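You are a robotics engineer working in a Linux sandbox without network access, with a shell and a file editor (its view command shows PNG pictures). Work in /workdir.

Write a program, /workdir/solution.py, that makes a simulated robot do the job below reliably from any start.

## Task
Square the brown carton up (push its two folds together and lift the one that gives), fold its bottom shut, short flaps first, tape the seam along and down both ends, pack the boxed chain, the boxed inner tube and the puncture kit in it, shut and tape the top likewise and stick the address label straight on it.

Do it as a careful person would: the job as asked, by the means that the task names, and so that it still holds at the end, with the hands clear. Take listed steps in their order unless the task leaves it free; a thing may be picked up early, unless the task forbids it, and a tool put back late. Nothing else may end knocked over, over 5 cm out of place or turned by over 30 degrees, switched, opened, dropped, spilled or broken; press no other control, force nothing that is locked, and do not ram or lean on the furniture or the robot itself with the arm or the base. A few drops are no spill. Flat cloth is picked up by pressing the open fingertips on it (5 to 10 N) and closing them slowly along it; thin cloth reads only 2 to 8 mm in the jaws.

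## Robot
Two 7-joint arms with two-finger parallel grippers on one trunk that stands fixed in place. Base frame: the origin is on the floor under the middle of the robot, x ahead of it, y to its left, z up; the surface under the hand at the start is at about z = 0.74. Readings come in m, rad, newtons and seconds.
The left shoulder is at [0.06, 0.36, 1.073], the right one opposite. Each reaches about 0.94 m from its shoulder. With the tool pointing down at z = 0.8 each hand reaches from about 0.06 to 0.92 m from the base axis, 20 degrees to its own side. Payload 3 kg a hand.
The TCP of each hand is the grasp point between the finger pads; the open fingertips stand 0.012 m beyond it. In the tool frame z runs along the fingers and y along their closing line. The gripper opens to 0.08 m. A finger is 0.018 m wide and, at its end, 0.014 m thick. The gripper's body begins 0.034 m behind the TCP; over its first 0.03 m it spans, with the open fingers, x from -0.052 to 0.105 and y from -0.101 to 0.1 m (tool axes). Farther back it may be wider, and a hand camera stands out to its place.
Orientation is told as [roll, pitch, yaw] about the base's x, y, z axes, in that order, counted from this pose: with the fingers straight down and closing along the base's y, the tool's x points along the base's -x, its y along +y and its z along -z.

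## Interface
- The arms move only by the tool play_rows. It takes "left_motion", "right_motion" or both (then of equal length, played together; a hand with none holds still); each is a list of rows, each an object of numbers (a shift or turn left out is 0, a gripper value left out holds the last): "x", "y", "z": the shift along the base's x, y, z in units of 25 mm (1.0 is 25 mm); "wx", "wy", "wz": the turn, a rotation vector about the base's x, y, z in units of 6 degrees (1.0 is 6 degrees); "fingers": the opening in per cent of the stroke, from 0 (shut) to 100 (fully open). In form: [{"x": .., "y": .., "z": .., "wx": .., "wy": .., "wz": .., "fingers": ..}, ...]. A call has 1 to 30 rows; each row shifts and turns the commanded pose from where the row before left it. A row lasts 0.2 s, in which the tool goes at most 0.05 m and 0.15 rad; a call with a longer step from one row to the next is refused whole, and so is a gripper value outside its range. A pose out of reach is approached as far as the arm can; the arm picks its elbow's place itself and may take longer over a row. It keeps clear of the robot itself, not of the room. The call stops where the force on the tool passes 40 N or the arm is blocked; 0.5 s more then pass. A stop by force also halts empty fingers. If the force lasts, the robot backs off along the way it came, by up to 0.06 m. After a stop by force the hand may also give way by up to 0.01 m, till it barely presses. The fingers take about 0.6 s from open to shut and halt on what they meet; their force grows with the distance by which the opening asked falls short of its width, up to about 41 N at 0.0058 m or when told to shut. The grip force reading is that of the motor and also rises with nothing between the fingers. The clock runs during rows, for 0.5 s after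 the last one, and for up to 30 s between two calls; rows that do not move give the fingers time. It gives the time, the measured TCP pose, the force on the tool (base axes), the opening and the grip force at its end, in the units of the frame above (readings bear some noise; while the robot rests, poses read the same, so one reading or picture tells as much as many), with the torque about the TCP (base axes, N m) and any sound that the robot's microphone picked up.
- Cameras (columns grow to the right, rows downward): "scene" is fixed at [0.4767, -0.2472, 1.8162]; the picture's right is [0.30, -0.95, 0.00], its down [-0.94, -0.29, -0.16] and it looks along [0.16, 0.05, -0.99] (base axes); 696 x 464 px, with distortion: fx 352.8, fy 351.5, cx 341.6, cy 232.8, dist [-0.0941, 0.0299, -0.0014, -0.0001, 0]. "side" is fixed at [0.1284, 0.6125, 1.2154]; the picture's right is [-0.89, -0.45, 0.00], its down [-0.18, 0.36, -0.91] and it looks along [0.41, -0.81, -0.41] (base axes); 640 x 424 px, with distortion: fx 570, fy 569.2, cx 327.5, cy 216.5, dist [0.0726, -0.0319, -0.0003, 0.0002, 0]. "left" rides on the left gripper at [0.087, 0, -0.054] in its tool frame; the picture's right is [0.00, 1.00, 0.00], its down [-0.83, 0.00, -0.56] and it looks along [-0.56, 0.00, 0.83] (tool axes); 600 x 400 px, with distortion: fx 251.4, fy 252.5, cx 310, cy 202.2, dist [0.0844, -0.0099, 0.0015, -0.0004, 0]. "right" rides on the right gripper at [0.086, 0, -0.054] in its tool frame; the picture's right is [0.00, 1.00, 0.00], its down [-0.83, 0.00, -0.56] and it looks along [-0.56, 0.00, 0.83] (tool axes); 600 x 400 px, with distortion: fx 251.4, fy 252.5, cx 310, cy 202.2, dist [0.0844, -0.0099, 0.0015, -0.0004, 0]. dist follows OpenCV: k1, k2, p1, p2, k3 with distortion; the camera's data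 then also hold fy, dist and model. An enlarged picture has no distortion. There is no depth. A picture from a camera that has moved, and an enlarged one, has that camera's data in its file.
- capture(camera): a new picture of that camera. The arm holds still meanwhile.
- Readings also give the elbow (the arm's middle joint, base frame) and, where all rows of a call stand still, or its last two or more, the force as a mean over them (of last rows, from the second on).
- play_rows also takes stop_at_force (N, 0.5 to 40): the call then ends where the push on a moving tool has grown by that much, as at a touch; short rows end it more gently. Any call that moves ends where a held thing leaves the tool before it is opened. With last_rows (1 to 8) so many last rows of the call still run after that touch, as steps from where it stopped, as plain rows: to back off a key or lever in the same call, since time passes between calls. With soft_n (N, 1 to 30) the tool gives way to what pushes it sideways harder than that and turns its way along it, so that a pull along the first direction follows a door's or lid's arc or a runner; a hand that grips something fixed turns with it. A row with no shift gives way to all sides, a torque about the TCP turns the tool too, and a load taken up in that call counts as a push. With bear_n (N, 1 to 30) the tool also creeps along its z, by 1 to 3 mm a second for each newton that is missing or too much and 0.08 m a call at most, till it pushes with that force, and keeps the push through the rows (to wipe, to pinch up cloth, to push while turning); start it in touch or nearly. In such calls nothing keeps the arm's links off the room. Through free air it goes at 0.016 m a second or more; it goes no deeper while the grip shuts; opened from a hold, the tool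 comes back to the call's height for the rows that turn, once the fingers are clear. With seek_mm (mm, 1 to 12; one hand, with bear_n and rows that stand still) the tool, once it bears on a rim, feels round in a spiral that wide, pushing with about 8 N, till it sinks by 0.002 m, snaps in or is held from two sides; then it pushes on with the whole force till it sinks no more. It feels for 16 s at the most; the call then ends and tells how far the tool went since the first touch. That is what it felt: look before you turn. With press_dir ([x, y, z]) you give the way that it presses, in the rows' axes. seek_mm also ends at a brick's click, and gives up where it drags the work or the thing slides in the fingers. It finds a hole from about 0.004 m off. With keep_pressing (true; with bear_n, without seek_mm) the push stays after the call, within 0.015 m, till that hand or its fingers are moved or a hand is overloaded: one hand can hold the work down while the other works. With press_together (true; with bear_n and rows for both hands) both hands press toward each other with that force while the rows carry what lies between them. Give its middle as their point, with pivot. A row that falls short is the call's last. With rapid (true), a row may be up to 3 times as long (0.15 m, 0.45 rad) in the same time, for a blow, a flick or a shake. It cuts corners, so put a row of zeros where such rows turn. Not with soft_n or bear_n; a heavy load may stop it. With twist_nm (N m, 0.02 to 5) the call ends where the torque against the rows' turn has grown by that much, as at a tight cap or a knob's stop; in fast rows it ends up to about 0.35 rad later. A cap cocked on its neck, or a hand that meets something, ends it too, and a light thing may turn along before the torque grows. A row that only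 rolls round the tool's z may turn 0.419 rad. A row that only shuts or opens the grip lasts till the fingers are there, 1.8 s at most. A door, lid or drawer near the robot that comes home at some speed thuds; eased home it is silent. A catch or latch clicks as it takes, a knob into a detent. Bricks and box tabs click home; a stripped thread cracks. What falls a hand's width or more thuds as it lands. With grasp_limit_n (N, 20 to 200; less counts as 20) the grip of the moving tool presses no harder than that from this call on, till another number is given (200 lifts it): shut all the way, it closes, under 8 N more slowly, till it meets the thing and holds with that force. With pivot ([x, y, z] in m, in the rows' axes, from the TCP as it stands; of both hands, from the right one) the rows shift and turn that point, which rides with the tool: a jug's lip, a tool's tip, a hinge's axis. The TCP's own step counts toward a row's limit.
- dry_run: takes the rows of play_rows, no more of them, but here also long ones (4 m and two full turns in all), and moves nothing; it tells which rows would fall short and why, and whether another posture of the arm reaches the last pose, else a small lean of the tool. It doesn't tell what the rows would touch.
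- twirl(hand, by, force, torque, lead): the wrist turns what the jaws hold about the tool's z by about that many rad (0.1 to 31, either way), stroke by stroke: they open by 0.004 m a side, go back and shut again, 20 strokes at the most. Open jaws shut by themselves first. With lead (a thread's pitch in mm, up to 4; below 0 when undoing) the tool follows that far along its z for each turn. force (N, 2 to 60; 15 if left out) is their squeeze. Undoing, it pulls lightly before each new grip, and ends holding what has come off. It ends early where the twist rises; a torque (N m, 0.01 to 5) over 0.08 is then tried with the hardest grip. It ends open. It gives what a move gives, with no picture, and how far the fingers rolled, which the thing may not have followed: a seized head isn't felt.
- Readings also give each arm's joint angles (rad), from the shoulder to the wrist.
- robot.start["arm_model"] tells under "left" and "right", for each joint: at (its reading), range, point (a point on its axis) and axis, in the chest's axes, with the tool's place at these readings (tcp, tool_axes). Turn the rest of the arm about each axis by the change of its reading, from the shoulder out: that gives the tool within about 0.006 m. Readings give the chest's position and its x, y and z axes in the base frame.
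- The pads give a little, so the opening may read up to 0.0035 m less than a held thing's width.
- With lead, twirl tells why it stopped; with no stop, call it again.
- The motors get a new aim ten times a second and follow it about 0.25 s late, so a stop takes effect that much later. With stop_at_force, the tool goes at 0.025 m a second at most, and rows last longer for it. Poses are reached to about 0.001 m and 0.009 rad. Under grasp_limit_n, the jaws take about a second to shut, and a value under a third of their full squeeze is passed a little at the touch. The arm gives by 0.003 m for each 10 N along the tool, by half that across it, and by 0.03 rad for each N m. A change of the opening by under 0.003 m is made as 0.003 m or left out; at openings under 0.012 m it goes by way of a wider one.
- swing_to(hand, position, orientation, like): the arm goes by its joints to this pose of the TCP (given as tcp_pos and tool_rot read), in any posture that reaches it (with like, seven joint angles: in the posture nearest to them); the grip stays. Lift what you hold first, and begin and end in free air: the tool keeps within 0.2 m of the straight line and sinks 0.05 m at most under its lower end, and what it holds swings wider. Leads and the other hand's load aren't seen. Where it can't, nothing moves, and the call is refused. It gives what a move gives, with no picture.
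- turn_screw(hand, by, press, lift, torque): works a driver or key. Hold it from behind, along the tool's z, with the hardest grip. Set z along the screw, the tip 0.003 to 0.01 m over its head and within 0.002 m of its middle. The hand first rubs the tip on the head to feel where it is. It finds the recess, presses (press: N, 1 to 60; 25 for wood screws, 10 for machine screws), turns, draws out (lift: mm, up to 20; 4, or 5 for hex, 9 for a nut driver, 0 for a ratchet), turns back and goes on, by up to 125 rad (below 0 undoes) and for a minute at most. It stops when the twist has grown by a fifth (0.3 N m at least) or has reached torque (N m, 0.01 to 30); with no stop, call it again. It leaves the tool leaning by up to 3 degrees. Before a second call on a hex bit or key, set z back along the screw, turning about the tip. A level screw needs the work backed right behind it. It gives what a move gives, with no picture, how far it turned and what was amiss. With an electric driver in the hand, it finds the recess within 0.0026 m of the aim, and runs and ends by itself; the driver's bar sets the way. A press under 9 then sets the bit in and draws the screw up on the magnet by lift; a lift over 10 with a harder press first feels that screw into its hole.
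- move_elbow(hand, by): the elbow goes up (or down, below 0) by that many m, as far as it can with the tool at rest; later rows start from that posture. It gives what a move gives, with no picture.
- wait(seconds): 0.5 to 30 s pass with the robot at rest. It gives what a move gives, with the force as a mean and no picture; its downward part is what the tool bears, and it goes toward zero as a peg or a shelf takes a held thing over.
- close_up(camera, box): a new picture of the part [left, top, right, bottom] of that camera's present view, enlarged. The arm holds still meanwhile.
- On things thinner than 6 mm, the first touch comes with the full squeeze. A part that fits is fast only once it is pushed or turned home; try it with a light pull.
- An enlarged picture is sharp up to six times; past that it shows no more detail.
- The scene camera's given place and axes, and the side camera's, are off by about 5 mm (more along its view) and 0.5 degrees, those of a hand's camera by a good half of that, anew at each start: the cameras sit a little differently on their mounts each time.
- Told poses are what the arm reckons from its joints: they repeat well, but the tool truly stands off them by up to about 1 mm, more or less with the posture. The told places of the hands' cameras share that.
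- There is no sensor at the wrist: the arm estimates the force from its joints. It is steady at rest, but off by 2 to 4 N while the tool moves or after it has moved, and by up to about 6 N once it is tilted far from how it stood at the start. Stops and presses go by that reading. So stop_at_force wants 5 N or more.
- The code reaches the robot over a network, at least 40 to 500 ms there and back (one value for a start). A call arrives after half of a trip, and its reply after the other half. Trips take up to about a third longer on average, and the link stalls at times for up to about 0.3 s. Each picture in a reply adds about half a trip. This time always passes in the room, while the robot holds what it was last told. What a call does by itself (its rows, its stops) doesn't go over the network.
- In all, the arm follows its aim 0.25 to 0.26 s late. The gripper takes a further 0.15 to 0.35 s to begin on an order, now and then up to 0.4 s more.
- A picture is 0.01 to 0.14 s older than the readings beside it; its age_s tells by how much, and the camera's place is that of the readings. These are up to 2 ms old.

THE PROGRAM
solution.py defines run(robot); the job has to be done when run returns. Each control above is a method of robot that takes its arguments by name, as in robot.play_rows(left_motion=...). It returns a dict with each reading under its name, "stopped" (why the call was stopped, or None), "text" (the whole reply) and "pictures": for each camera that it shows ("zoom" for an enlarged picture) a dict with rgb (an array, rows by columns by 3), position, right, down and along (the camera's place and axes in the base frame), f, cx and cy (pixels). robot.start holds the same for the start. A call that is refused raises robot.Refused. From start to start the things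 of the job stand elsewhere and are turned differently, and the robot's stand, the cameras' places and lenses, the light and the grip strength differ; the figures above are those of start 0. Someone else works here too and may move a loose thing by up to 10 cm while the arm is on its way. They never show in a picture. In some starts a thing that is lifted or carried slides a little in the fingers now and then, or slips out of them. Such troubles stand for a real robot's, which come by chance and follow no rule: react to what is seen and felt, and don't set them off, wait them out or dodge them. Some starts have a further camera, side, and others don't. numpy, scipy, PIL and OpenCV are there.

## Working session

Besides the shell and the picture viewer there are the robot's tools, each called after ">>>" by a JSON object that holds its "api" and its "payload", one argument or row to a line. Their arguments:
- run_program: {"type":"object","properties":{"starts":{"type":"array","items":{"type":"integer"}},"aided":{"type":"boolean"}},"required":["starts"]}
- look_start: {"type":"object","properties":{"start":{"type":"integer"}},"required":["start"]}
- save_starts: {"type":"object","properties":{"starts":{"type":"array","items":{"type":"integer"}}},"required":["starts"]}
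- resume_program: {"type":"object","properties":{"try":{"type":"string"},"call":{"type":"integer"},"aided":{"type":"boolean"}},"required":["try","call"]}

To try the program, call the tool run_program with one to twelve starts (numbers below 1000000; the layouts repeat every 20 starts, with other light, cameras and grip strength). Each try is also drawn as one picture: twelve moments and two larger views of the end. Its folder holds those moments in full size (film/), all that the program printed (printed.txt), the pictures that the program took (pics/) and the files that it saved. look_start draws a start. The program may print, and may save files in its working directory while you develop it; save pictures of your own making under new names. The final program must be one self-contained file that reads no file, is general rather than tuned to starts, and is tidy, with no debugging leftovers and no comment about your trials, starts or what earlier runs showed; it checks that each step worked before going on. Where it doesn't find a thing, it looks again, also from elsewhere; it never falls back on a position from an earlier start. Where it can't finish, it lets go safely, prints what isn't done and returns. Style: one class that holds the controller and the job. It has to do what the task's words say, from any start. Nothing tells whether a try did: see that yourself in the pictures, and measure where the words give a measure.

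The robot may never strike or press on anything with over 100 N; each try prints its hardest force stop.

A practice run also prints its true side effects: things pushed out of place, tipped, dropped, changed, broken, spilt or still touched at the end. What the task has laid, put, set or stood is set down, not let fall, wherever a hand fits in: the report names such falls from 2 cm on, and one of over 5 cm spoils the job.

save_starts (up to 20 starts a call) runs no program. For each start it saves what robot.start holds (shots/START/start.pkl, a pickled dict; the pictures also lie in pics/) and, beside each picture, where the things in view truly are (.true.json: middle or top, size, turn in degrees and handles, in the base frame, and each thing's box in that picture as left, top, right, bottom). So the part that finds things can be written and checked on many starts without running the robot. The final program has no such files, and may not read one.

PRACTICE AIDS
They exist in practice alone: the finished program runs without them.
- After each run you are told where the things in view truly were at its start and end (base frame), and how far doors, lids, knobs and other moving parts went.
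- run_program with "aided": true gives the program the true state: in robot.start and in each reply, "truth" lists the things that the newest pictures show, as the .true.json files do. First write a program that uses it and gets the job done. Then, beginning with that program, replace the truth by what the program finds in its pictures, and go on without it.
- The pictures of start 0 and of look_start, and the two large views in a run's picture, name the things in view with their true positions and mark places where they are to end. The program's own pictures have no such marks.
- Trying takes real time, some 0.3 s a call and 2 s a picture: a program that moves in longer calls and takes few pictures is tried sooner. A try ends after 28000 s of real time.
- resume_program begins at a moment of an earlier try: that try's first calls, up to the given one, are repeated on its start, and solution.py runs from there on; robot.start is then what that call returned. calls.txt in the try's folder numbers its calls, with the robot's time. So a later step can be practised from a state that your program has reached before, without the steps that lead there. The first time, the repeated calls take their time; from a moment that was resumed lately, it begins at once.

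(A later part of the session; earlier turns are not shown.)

>>> {"api": "run_program", "payload": {
  "starts": [0,1,2,3,4,5,6,8],
  "aided": true
}}

```text
start 0: the program ran to its end; ended at 368 s after 138 calls; force stops 1, the hardest at 49 N; side effects: none; picture: runs/058_start0/film.png
truly, at the start (base frame, m): brown carton middle [0.511, -0.184, 0.742], turned -100.0 degrees; boxed chain middle [0.505, 0.109, 0.757], turned -4.0 degrees; brown carton inside top [0.472, -0.177, 0.819], turned -100.0 degrees; boxed inner tube middle [0.51, 0.189, 0.766], turned -4.0 degrees; puncture kit middle [0.499, 0.03, 0.756], turned -4.0 degrees; address label middle [0.719, -0.411, 0.815], turned -76.0 degrees; brown carton back bottom flap middle [0.402, -0.316, 0.751], turned to 0.0 degrees (shut 90.0, open 0.0); brown carton right bottom flap middle [0.399, -0.352, 0.744], turned to -0.0 degrees (shut 90.0, open 0.0); brown carton back wall middle [0.484, -0.331, 0.751], turned to 178.0 degrees (shut 90.0, open 0.0); folded orange t-shirt middle [0.76, 0.207, 0.771], turned -89.0 degrees; brown carton back top flap middle [0.567, -0.346, 0.751], turned to 0.0 degrees (shut 90.0, open 0.0); folded orange t-shirt middle [0.768, 0.212, 0.75], turned -91.0 degrees; order tray middle [0.505, 0.109, 0.747], turned -94.0 degrees; brown carton front bottom flap middle [0.429, -0.169, 0.742], turned to 0.0 degrees (shut 90.0, open 0.0); brown carton left bottom flap middle [0.439, -0.135, 0.749], turned to 0.0 degrees (shut 90.0, open 0.0); brown carton left wall middle [0.517, -0.149, 0.749], turned to 2.0 degrees (shut 90.0, open 0.0)
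truly, at the end (base frame, m): brown carton middle [0.536, -0.256, 0.861], turned 178.0 degrees; boxed chain middle [0.505, 0.109, 0.757], turned -4.0 degrees; brown carton inside top [0.534, -0.333, 0.901], turned 178.0 degrees; boxed inner tube middle [0.51, 0.189, 0.766], turned -4.0 degrees; puncture kit middle [0.499, 0.03, 0.756], turned -4.0 degrees; address label middle [0.719, -0.411, 0.815], turned -76.0 degrees; brown carton right bottom flap middle [0.459, -0.332, 0.903], turned to 90.9 degrees (shut 90.0, open 0.0); brown carton back bottom flap middle [0.53, -0.372, 0.907], turned to 90.3 degrees (shut 90.0, open 0.0); brown carton back wall middle [0.529, -0.41, 0.861], turned to 91.3 degrees (shut 90.0, open 0.0); brown carton right wall middle [0.421, -0.33, 0.861], turned to 88.7 degrees (shut 90.0, open 0.0); brown carton front bottom flap middle [0.535, -0.295, 0.907], turned to 90.3 degrees (shut 90.0, open 0.0); brown carton left bottom flap middle [0.606, -0.334, 0.903], turned to 91.0 degrees (shut 90.0, open 0.0); brown carton right top flap middle [0.421, -0.33, 0.782], turned to -0.0 degrees (shut 90.0, open 0.0); brown carton back top flap middle [0.529, -0.409, 0.778], turned to 1.3 degrees (shut 90.0, open 0.0); red tape gun middle [0.456, -0.628, 0.769], turned -89.0 degrees; brown carton left wall middle [0.645, -0.336, 0.861], turned to 88.7 degrees (shut 90.0, open 0.0)
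truly, parts that move: brown carton back bottom flap turns from 90 (shut) to 0 (open) degrees: 0 at the start, -1.9 to 90.4 on the way, 90.3 at the end; brown carton right bottom flap turns from 90 (shut) to 0 (open) degrees: -0 at the start, -0 to 150.8 on the way, 90.9 at the end; brown carton back wall turns from 90 (shut) to 0 (open) degrees: 178 at the start, 45 to 178 on the way, 91.3 at the end; brown carton back top flap turns from 90 (shut) to 0 (open) degrees: 0 at the start, 0 to 1.4 on the way, 1.3 at the end; brown carton front bottom flap turns from 90 (shut) to 0 (open) degrees: 0 at the start, 0 to 90.4 on the way, 90.3 at the end; brown carton left bottom flap turns from 90 (shut) to 0 (open) degrees: 0 at the start, 0 to 151.1 on the way, 91 at the end; brown carton left wall turns from 90 (shut) to 0 (open) degrees: 2 at the start, 2 to 135 on the way, 88.7 at the end; brown carton front top flap turns from 90 (shut) to 0 (open) degrees: 0 at the start, 0 to 1 on the way, 0.1 at the end
Stopped, since a pose is out of reach. Not done: tape the bottom; turn it onto its end; turn it upright; open the top; pack the puncture kit; pack the boxed inner tube; pack the boxed chain; fold the short top flaps; fold the long top flaps; tape the top; put the label on; press the label down.

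start 1: the program ran to its end; ended at 604 s after 218 calls; force stops 1, the hardest at 43 N; side effects: none; picture: runs/058_start1/film.png
truly, at the start (base frame, m): brown carton middle [0.696, -0.069, 0.742], turned -117.0 degrees; boxed chain middle [0.638, 0.223, 0.757], turned -4.0 degrees; brown carton inside top [0.661, -0.051, 0.818], turned -117.0 degrees; boxed inner tube middle [0.644, 0.302, 0.766], turned -4.0 degrees; puncture kit middle [0.632, 0.143, 0.756], turned -4.0 degrees; address label middle [0.829, -0.339, 0.815], turned -96.0 degrees; order tray middle [0.638, 0.223, 0.747], turned -94.0 degrees; brown carton back bottom flap middle [0.552, -0.164, 0.751], turned to 0.0 degrees (shut 90.0, open 0.0); brown carton right bottom flap middle [0.54, -0.197, 0.744], turned to -0.0 degrees (shut 90.0, open 0.0); brown carton back wall middle [0.627, -0.202, 0.751], turned to 178.0 degrees (shut 90.0, open 0.0); brown carton right wall middle [0.61, -0.234, 0.744], turned to 2.0 degrees (shut 90.0, open 0.0); brown carton left bottom flap middle [0.641, -0.001, 0.748], turned to 0.0 degrees (shut 90.0, open 0.0); brown carton back top flap middle [0.701, -0.241, 0.751], turned to 0.0 degrees (shut 90.0, open 0.0); brown carton right top flap middle [0.681, -0.27, 0.744], turned to -0.0 degrees (shut 90.0, open 0.0); brown carton front bottom flap middle [0.621, -0.031, 0.742], turned to 0.0 degrees (shut 90.0, open 0.0); brown carton left wall middle [0.712, -0.038, 0.748], turned to 2.0 degrees (shut 90.0, open 0.0)
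truly, at the end (base frame, m): brown carton middle [0.688, 0.009, 0.861], turned 179.0 degrees; boxed chain middle [0.638, 0.223, 0.757], turned -4.0 degrees; brown carton inside top [0.687, -0.067, 0.901], turned 179.0 degrees; boxed inner tube middle [0.644, 0.302, 0.766], turned -4.0 degrees; puncture kit middle [0.632, 0.143, 0.756], turned -4.0 degrees; address label middle [0.829, -0.339, 0.815], turned -96.0 degrees; red tape gun middle [0.62, -0.498, 0.769], turned -106.0 degrees
truly, parts that move: brown carton back bottom flap turns from 90 (shut) to 0 (open) degrees: 0 at the start, -1.9 to 90.2 on the way, 90.2 at the end; brown carton right bottom flap turns from 90 (shut) to 0 (open) degrees: -0 at the start, -0 to 148.3 on the way, 89.9 at the end; brown carton back wall turns from 90 (shut) to 0 (open) degrees: 178 at the start, 45.1 to 178 on the way, 92.2 at the end; brown carton right wall turns from 90 (shut) to 0 (open) degrees: 2 at the start, 2 to 134.9 on the way, 87.8 at the end; brown carton left bottom flap turns from 90 (shut) to 0 (open) degrees: 0 at the start, 0 to 148.2 on the way, 89.9 at the end; brown carton back top flap turns from 90 (shut) to 0 (open) degrees: 0 at the start, 0 to 1.4 on the way, 1.3 at the end; brown carton right top flap turns from 90 (shut) to 0 (open) degrees: -0 at the start, -0 to -0 on the way, 0 at the end; brown carton front bottom flap turns from 90 (shut) to 0 (open) degrees: 0 at the start, 0 to 90.3 on the way, 90.2 at the end
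Stopped, since the tape does not cover the seam and both ends. Not done: tape the bottom; turn it onto its end; turn it upright; open the top; pack the puncture kit; pack the boxed inner tube; pack the boxed chain; fold the short top flaps; fold the long top flaps; tape the top; put the label on; press the label down.

start 2: the program ran to its end; ended at 1258 s after 456 calls; force stops 2, the hardest at 46 N; side effects: none; picture: runs/058_start2/film.png
truly, at the start (base frame, m): brown carton middle [0.521, -0.076, 0.742], turned -94.0 degrees; boxed chain middle [0.548, 0.21, 0.757], turned 1.0 degrees; brown carton inside top [0.482, -0.073, 0.818], turned -94.0 degrees; boxed inner tube middle [0.546, 0.29, 0.766], turned 1.0 degrees; puncture kit middle [0.55, 0.13, 0.756], turned 1.0 degrees; address label middle [0.744, -0.35, 0.815], turned -66.0 degrees; order tray middle [0.548, 0.21, 0.747], turned -89.0 degrees; brown carton back wall middle [0.511, -0.225, 0.751], turned to 178.0 degrees (shut 90.0, open 0.0); brown carton back bottom flap middle [0.427, -0.219, 0.751], turned to 0.0 degrees (shut 90.0, open 0.0); brown carton right wall middle [0.508, -0.26, 0.744], turned to 2.0 degrees (shut 90.0, open 0.0); brown carton right bottom flap middle [0.428, -0.254, 0.744], turned to -0.0 degrees (shut 90.0, open 0.0); folded orange t-shirt middle [0.81, 0.307, 0.771], turned -89.0 degrees; brown carton back top flap middle [0.594, -0.231, 0.751], turned to 0.0 degrees (shut 90.0, open 0.0); brown carton right top flap middle [0.588, -0.266, 0.744], turned to -0.0 degrees (shut 90.0, open 0.0); folded orange t-shirt middle [0.818, 0.312, 0.75], turned -91.0 degrees; brown carton front bottom flap middle [0.438, -0.07, 0.742], turned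 to 0.0 degrees (shut 90.0, open 0.0)
truly, at the end (base frame, m): brown carton middle [0.618, -0.07, 0.787], turned 8.0 degrees; boxed chain middle [0.629, -0.147, 0.801], turned -84.0 degrees; brown carton inside top [0.628, -0.147, 0.748], turned 8.0 degrees; boxed inner tube middle [0.631, -0.146, 0.766], turned -84.0 degrees; puncture kit middle [0.561, -0.157, 0.759], turned 97.0 degrees; address label middle [0.744, -0.35, 0.815], turned -66.0 degrees; red tape gun middle [0.541, -0.536, 0.769], turned -71.0 degrees; order tray middle [0.548, 0.21, 0.747], turned -89.0 degrees
truly, parts that move: brown carton back wall turns from 90 (shut) to 0 (open) degrees: 178 at the start, 45 to 178 on the way, 91.7 at the end; brown carton back bottom flap turns from 90 (shut) to 0 (open) degrees: 0 at the start, -1.9 to 90.3 on the way, 90 at the end; brown carton right wall turns from 90 (shut) to 0 (open) degrees: 2 at the start, 2 to 135 on the way, 88.3 at the end; brown carton right bottom flap turns from 90 (shut) to 0 (open) degrees: -0 at the start, -0 to 151.1 on the way, 89.7 at the end; brown carton back top flap turns from 90 (shut) to 0 (open) degrees: 0 at the start, -130.7 to 90.3 on the way, 89.6 at the end; brown carton right top flap turns from 90 (shut) to 0 (open) degrees: -0 at the start, -0.1 to 131.2 on the way, 90 at the end; brown carton front bottom flap turns from 90 (shut) to 0 (open) degrees: 0 at the start, 0 to 90.3 on the way, 90 at the end; brown carton left top flap turns from 90 (shut) to 0 (open) degrees: 0 at the start, -0.3 to 131.3 on the way, 90 at the end
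Stopped, since the tape does not cover the seam and both ends. Not done: tape the top; put the label on; press the label down.

start 3: the program ran to its end; ended at 884 s after 370 calls; force stops 0; side effects: none; picture: runs/058_start3/film.png
truly, at the start (base frame, m): brown carton middle [0.578, -0.07, 0.742], turned -63.0 degrees; boxed chain middle [0.609, 0.219, 0.757], turned -3.0 degrees; brown carton inside top [0.543, -0.088, 0.819], turned -63.0 degrees; boxed inner tube middle [0.614, 0.299, 0.766], turned -3.0 degrees; puncture kit middle [0.604, 0.14, 0.756], turned -3.0 degrees; address label middle [0.807, -0.313, 0.815], turned -96.0 degrees; order tray middle [0.609, 0.219, 0.747], turned -93.0 degrees; brown carton back wall middle [0.647, -0.203, 0.751], turned to 178.0 degrees (shut 90.0, open 0.0); brown carton back bottom flap middle [0.573, -0.242, 0.751], turned to 0.3 degrees (shut 90.0, open 0.0); brown carton right wall middle [0.663, -0.234, 0.744], turned to 2.0 degrees (shut 90.0, open 0.0); brown carton right bottom flap middle [0.592, -0.271, 0.744], turned to -0.0 degrees (shut 90.0, open 0.0); brown carton back top flap middle [0.721, -0.164, 0.751], turned to 0.0 degrees (shut 90.0, open 0.0); brown carton front bottom flap middle [0.504, -0.108, 0.742], turned to 0.0 degrees (shut 90.0, open 0.0); brown carton left wall middle [0.562, -0.039, 0.749], turned to 2.0 degrees (shut 90.0, open 0.0); brown carton left bottom flap middle [0.491, -0.075, 0.749], turned to 0.0 degrees (shut 90.0, open 0.0); brown carton front top flap middle [0.653, -0.031, 0.742], turned to 0.0 degrees (shut 90.0, open 0.0)
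truly, at the end (base frame, m): brown carton middle [0.607, -0.077, 0.787], turned 4.0 degrees; boxed chain middle [0.618, -0.153, 0.801], turned -87.0 degrees; brown carton inside top [0.613, -0.154, 0.748], turned 4.0 degrees; boxed inner tube middle [0.617, -0.151, 0.766], turned -87.0 degrees; puncture kit middle [0.548, -0.159, 0.759], turned -86.0 degrees; address label middle [0.614, -0.191, 0.835], turned -86.0 degrees; red tape gun middle [0.61, -0.499, 0.769], turned -92.0 degrees; order tray middle [0.609, 0.219, 0.747], turned -93.0 degrees
truly, parts that move: brown carton back wall turns from 90 (shut) to 0 (open) degrees: 178 at the start, 45 to 178 on the way, 91.3 at the end; brown carton back bottom flap turns from 90 (shut) to 0 (open) degrees: 0.3 at the start, -1.9 to 90.3 on the way, 90 at the end; brown carton right wall turns from 90 (shut) to 0 (open) degrees: 2 at the start, 2 to 135 on the way, 88.7 at the end; brown carton right bottom flap turns from 90 (shut) to 0 (open) degrees: -0 at the start, -0 to 150.5 on the way, 89.7 at the end; brown carton back top flap turns from 90 (shut) to 0 (open) degrees: 0 at the start, -131.1 to 90.3 on the way, 90.2 at the end; brown carton front bottom flap turns from 90 (shut) to 0 (open) degrees: 0 at the start, 0 to 90.3 on the way, 90 at the end; brown carton left wall turns from 90 (shut) to 0 (open) degrees: 2 at the start, 2 to 135 on the way, 88.7 at the end; brown carton left bottom flap turns from 90 (shut) to 0 (open) degrees: 0 at the start, 0 to 148.8 on the way, 89.7 at the end
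The carton is packed, taped and labelled.

start 4: the program ran to its end; ended at 392 s after 136 calls; force stops 0; side effects: none; picture: runs/058_start4/film.png
truly, at the start (base frame, m): brown carton middle [0.554, -0.121, 0.742], turned -102.0 degrees; boxed chain middle [0.528, 0.162, 0.757], turned -2.0 degrees; brown carton inside top [0.515, -0.113, 0.819], turned -102.0 degrees; boxed inner tube middle [0.53, 0.242, 0.766], turned -2.0 degrees; puncture kit middle [0.525, 0.082, 0.756], turned -2.0 degrees; address label middle [0.757, -0.345, 0.815], turned -91.0 degrees; order tray middle [0.528, 0.162, 0.747], turned -92.0 degrees; brown carton back top flap middle [0.603, -0.285, 0.751], turned to 0.0 degrees (shut 90.0, open 0.0); brown carton back wall middle [0.522, -0.267, 0.751], turned to 178.0 degrees (shut 90.0, open 0.0); label feeder middle [0.783, -0.346, 0.777], turned -91.0 degrees; brown carton back bottom flap middle [0.44, -0.249, 0.751], turned to 0.0 degrees (shut 90.0, open 0.0); brown carton right bottom flap middle [0.436, -0.284, 0.744], turned to 0.0 degrees (shut 90.0, open 0.0); brown carton front top flap middle [0.636, -0.139, 0.742], turned to 0.0 degrees (shut 90.0, open 0.0); folded orange t-shirt middle [0.81, 0.257, 0.771], turned -89.0 degrees; brown carton left top flap middle [0.639, -0.104, 0.749], turned to 0.0 degrees (shut 90.0, open 0.0); folded orange t-shirt middle [0.818, 0.262, 0.75], turned -91.0 degrees
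truly, at the end (base frame, m): brown carton middle [0.611, 0.013, 0.861], turned -178.0 degrees; boxed chain middle [0.528, 0.162, 0.757], turned -2.0 degrees; brown carton inside top [0.614, -0.064, 0.901], turned -178.0 degrees; boxed inner tube middle [0.53, 0.242, 0.766], turned -2.0 degrees; puncture kit middle [0.525, 0.082, 0.756], turned -2.0 degrees; address label middle [0.757, -0.345, 0.815], turned -91.0 degrees; brown carton left bottom flap middle [0.684, -0.06, 0.903], turned to 90.3 degrees (shut 90.0, open 0.0); brown carton right bottom flap middle [0.537, -0.069, 0.903], turned to 90.4 degrees (shut 90.0, open 0.0); brown carton left wall middle [0.722, -0.06, 0.861], turned to 87.4 degrees (shut 90.0, open 0.0); brown carton back bottom flap middle [0.609, -0.103, 0.907], turned to 90.3 degrees (shut 90.0, open 0.0); brown carton right wall middle [0.499, -0.069, 0.861], turned to 87.4 degrees (shut 90.0, open 0.0); brown carton front bottom flap middle [0.612, -0.025, 0.907], turned to 90.3 degrees (shut 90.0, open 0.0); brown carton back wall middle [0.61, -0.141, 0.861], turned to 92.6 degrees (shut 90.0, open 0.0); brown carton left top flap middle [0.722, -0.06, 0.782], turned to 0.0 degrees (shut 90.0, open 0.0); brown carton right top flap middle [0.499, -0.068, 0.782], turned to -0.0 degrees (shut 90.0, open 0.0); brown carton back top flap middle [0.61, -0.14, 0.778], turned to 1.3 degrees (shut 90.0, open 0.0)
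truly, parts that move: brown carton back top flap turns from 90 (shut) to 0 (open) degrees: 0 at the start, 0 to 1.3 on the way, 1.3 at the end; brown carton back wall turns from 90 (shut) to 0 (open) degrees: 178 at the start, 45 to 178 on the way, 92.6 at the end; brown carton back bottom flap turns from 90 (shut) to 0 (open) degrees: 0 at the start, -1.9 to 90.4 on the way, 90.3 at the end; brown carton right bottom flap turns from 90 (shut) to 0 (open) degrees: 0 at the start, 0 to 149.8 on the way, 90.4 at the end; brown carton front top flap turns from 90 (shut) to 0 (open) degrees: 0 at the start, 0 to 1.6 on the way, 1 at the end; brown carton left top flap turns from 90 (shut) to 0 (open) degrees: 0 at the start, 0 to 0 on the way, 0 at the end; brown carton left wall turns from 90 (shut) to 0 (open) degrees: 2 at the start, 2 to 135 on the way, 87.4 at the end; brown carton right top flap turns from 90 (shut) to 0 (open) degrees: -0 at the start, -0 to -0 on the way, -0 at the end
Stopped, since a pose is out of reach. Not done: tape the bottom; turn it onto its end; turn it upright; open the top; pack the puncture kit; pack the boxed inner tube; pack the boxed chain; fold the short top flaps; fold the long top flaps; tape the top; put the label on; press the label down.

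start 5: the program ran to its end; ended at 823 s after 338 calls; force stops 0; side effects: none; picture: runs/058_start5/film.png
truly, at the start (base frame, m): brown carton middle [0.452, -0.154, 0.742], turned -108.0 degrees; boxed chain middle [0.447, 0.174, 0.757], turned 6.0 degrees; brown carton inside top [0.414, -0.142, 0.818], turned -108.0 degrees; boxed inner tube middle [0.439, 0.253, 0.766], turned 6.0 degrees; puncture kit middle [0.455, 0.094, 0.756], turned 6.0 degrees; address label middle [0.68, -0.368, 0.815], turned -79.0 degrees; brown carton back wall middle [0.406, -0.297, 0.751], turned to 178.0 degrees (shut 90.0, open 0.0); brown carton back top flap middle [0.486, -0.323, 0.751], turned to 0.0 degrees (shut 90.0, open 0.0); brown carton back bottom flap middle [0.326, -0.272, 0.751], turned to 0.0 degrees (shut 90.0, open 0.0); brown carton right bottom flap middle [0.319, -0.306, 0.744], turned to -0.0 degrees (shut 90.0, open 0.0); brown carton front top flap middle [0.532, -0.18, 0.742], turned to 0.0 degrees (shut 90.0, open 0.0); brown carton left wall middle [0.462, -0.121, 0.748], turned to 2.0 degrees (shut 90.0, open 0.0); brown carton front bottom flap middle [0.372, -0.129, 0.742], turned to 0.0 degrees (shut 90.0, open 0.0); brown carton left top flap middle [0.539, -0.145, 0.748], turned to 0.0 degrees (shut 90.0, open 0.0); folded orange t-shirt middle [0.71, 0.257, 0.771], turned -89.0 degrees; brown carton left bottom flap middle [0.386, -0.097, 0.748], turned to 0.0 degrees (shut 90.0, open 0.0)
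truly, at the end (base frame, m): brown carton middle [0.654, -0.074, 0.787], turned -27.0 degrees; boxed chain middle [0.623, -0.144, 0.801], turned -117.0 degrees; brown carton inside top [0.619, -0.142, 0.748], turned -27.0 degrees; boxed inner tube middle [0.623, -0.145, 0.766], turned -117.0 degrees; puncture kit middle [0.559, -0.114, 0.759], turned 62.0 degrees; address label middle [0.609, -0.18, 0.835], turned -118.0 degrees; red tape gun middle [0.407, -0.569, 0.769], turned -87.0 degrees; order tray middle [0.447, 0.174, 0.747], turned -84.0 degrees
truly, parts that move: brown carton back wall turns from 90 (shut) to 0 (open) degrees: 178 at the start, 45 to 178 on the way, 91.7 at the end; brown carton back top flap turns from 90 (shut) to 0 (open) degrees: 0 at the start, -131.2 to 90.3 on the way, 90.2 at the end; brown carton back bottom flap turns from 90 (shut) to 0 (open) degrees: 0 at the start, -2 to 90.4 on the way, 90 at the end; brown carton right bottom flap turns from 90 (shut) to 0 (open) degrees: -0 at the start, -0 to 152.9 on the way, 89.7 at the end; brown carton front top flap turns from 90 (shut) to 0 (open) degrees: 0 at the start, -131.3 to 90.3 on the way, 90.3 at the end; brown carton left wall turns from 90 (shut) to 0 (open) degrees: 2 at the start, 2 to 135 on the way, 88.3 at the end; brown carton front bottom flap turns from 90 (shut) to 0 (open) degrees: 0 at the start, 0 to 90.3 on the way, 90 at the end; brown carton left top flap turns from 90 (shut) to 0 (open) degrees: 0 at the start, -0.3 to 129.8 on the way, 90 at the end
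The carton is packed, taped and labelled.

start 6: the program ran to its end; ended at 396 s after 143 calls; force stops 0; side effects: none; picture: runs/058_start6/film.png
truly, at the start (base frame, m): brown carton middle [0.645, -0.108, 0.742], turned -98.0 degrees; boxed chain middle [0.648, 0.16, 0.757], turned -4.0 degrees; brown carton inside top [0.606, -0.103, 0.818], turned -98.0 degrees; boxed inner tube middle [0.653, 0.24, 0.766], turned -4.0 degrees; puncture kit middle [0.642, 0.081, 0.756], turned -4.0 degrees; address label middle [0.838, -0.339, 0.815], turned -96.0 degrees; order tray middle [0.648, 0.16, 0.747], turned -94.0 degrees; brown carton back bottom flap middle [0.541, -0.245, 0.751], turned to 0.0 degrees (shut 90.0, open 0.0); brown carton right bottom flap middle [0.54, -0.28, 0.744], turned to -0.0 degrees (shut 90.0, open 0.0); brown carton back wall middle [0.624, -0.257, 0.751], turned to 178.0 degrees (shut 90.0, open 0.0); brown carton right wall middle [0.619, -0.292, 0.744], turned to 2.0 degrees (shut 90.0, open 0.0); brown carton front bottom flap middle [0.562, -0.096, 0.742], turned to 0.0 degrees (shut 90.0, open 0.0); brown carton left bottom flap middle [0.571, -0.062, 0.748], turned to 0.0 degrees (shut 90.0, open 0.0); brown carton back top flap middle [0.707, -0.268, 0.751], turned to 0.0 degrees (shut 90.0, open 0.0); brown carton right top flap middle [0.698, -0.302, 0.744], turned to -0.0 degrees (shut 90.0, open 0.0); brown carton left wall middle [0.65, -0.073, 0.748], turned to 2.0 degrees (shut 90.0, open 0.0)
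truly, at the end (base frame, m): brown carton middle [0.635, -0.043, 0.861], turned 179.0 degrees; boxed chain middle [0.648, 0.16, 0.757], turned -4.0 degrees; brown carton inside top [0.634, -0.12, 0.901], turned 179.0 degrees; boxed inner tube middle [0.653, 0.24, 0.766], turned -4.0 degrees; puncture kit middle [0.642, 0.081, 0.756], turned -4.0 degrees; address label middle [0.838, -0.339, 0.815], turned -96.0 degrees; brown carton left bottom flap middle [0.705, -0.12, 0.903], turned to 90.1 degrees (shut 90.0, open 0.0); brown carton right bottom flap middle [0.558, -0.12, 0.903], turned to 90.0 degrees (shut 90.0, open 0.0); brown carton left wall middle [0.744, -0.122, 0.861], turned to 88.6 degrees (shut 90.0, open 0.0); brown carton back bottom flap middle [0.63, -0.158, 0.907], turned to 90.3 degrees (shut 90.0, open 0.0); brown carton right wall middle [0.52, -0.118, 0.861], turned to 88.6 degrees (shut 90.0, open 0.0); brown carton front bottom flap middle [0.634, -0.081, 0.907], turned to 90.3 degrees (shut 90.0, open 0.0); brown carton back wall middle [0.629, -0.197, 0.861], turned to 91.4 degrees (shut 90.0, open 0.0); brown carton left top flap middle [0.744, -0.122, 0.782], turned to 0.0 degrees (shut 90.0, open 0.0); brown carton right top flap middle [0.52, -0.118, 0.782], turned to 0.0 degrees (shut 90.0, open 0.0); brown carton back top flap middle [0.629, -0.196, 0.778], turned to 0.9 degrees (shut 90.0, open 0.0)
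truly, parts that move: brown carton back bottom flap turns from 90 (shut) to 0 (open) degrees: 0 at the start, -1.9 to 90.4 on the way, 90.3 at the end; brown carton right bottom flap turns from 90 (shut) to 0 (open) degrees: -0 at the start, -0 to 148.8 on the way, 90 at the end; brown carton back wall turns from 90 (shut) to 0 (open) degrees: 178 at the start, 45 to 178 on the way, 91.4 at the end; brown carton right wall turns from 90 (shut) to 0 (open) degrees: 2 at the start, 2 to 135 on the way, 88.6 at the end; brown carton front bottom flap turns from 90 (shut) to 0 (open) degrees: 0 at the start, 0 to 90.3 on the way, 90.3 at the end; brown carton left bottom flap turns from 90 (shut) to 0 (open) degrees: 0 at the start, 0 to 149.3 on the way, 90.1 at the end; brown carton back top flap turns from 90 (shut) to 0 (open) degrees: 0 at the start, 0 to 1.2 on the way, 0.9 at the end; brown carton right top flap turns from 90 (shut) to 0 (open) degrees: -0 at the start, -0 to -0 on the way, 0 at the end
Stopped, since a pose is out of reach. Not done: tape the bottom; turn it onto its end; turn it upright; open the top; pack the puncture kit; pack the boxed inner tube; pack the boxed chain; fold the short top flaps; fold the long top flaps; tape the top; put the label on; press the label down.

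start 8: the program ran to its end; ended at 886 s after 339 calls; force stops 0; side effects: none; picture: runs/058_start8/film.png
truly, at the start (base frame, m): brown carton middle [0.529, -0.005, 0.742], turned -89.0 degrees; boxed chain middle [0.534, 0.283, 0.757], turned -4.0 degrees; brown carton inside top [0.489, -0.006, 0.818], turned -89.0 degrees; boxed inner tube middle [0.539, 0.363, 0.766], turned -4.0 degrees; puncture kit middle [0.529, 0.203, 0.756], turned -4.0 degrees; address label middle [0.744, -0.236, 0.815], turned -99.0 degrees; brown carton back top flap middle [0.615, -0.153, 0.751], turned to 0.0 degrees (shut 90.0, open 0.0); brown carton back wall middle [0.532, -0.155, 0.751], turned to 178.0 degrees (shut 90.0, open 0.0); brown carton right top flap middle [0.612, -0.188, 0.744], turned to -0.0 degrees (shut 90.0, open 0.0); brown carton right wall middle [0.532, -0.19, 0.744], turned to 2.0 degrees (shut 90.0, open 0.0); brown carton front top flap middle [0.613, -0.003, 0.742], turned to 0.0 degrees (shut 90.0, open 0.0); brown carton left top flap middle [0.608, 0.032, 0.748], turned to 0.0 degrees (shut 90.0, open 0.0); brown carton back bottom flap middle [0.448, -0.156, 0.751], turned to 0.0 degrees (shut 90.0, open 0.0); brown carton left wall middle [0.528, 0.03, 0.748], turned to 2.0 degrees (shut 90.0, open 0.0); label feeder middle [0.77, -0.24, 0.777], turned -99.0 degrees; order tray middle [0.534, 0.283, 0.747], turned -94.0 degrees
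truly, at the end (base frame, m): brown carton middle [0.655, 0.038, 0.787], turned -22.0 degrees; boxed chain middle [0.628, -0.032, 0.801], turned -112.0 degrees; brown carton inside top [0.625, -0.033, 0.748], turned -22.0 degrees; boxed inner tube middle [0.628, -0.032, 0.766], turned -113.0 degrees; puncture kit middle [0.561, -0.011, 0.759], turned -113.0 degrees; address label middle [0.609, -0.065, 0.835], turned -113.0 degrees; red tape gun middle [0.504, -0.474, 0.769], turned -93.0 degrees; order tray middle [0.534, 0.283, 0.747], turned -94.0 degrees
truly, parts that move: brown carton back top flap turns from 90 (shut) to 0 (open) degrees: 0 at the start, -131.3 to 90.3 on the way, 90.2 at the end; brown carton back wall turns from 90 (shut) to 0 (open) degrees: 178 at the start, 45 to 178 on the way, 91.7 at the end; brown carton right top flap turns from 90 (shut) to 0 (open) degrees: -0 at the start, -0 to 131.2 on the way, 89.9 at the end; brown carton right wall turns from 90 (shut) to 0 (open) degrees: 2 at the start, 2 to 135 on the way, 88.3 at the end; brown carton front top flap turns from 90 (shut) to 0 (open) degrees: 0 at the start, -130.1 to 90.3 on the way, 90.2 at the end; brown carton left top flap turns from 90 (shut) to 0 (open) degrees: 0 at the start, 0 to 131.6 on the way, 89.9 at the end; brown carton back bottom flap turns from 90 (shut) to 0 (open) degrees: 0 at the start, -1.9 to 90.3 on the way, 90 at the end; brown carton left wall turns from 90 (shut) to 0 (open) degrees: 2 at the start, 2 to 135 on the way, 88.3 at the end
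The carton is packed, taped and labelled.
```

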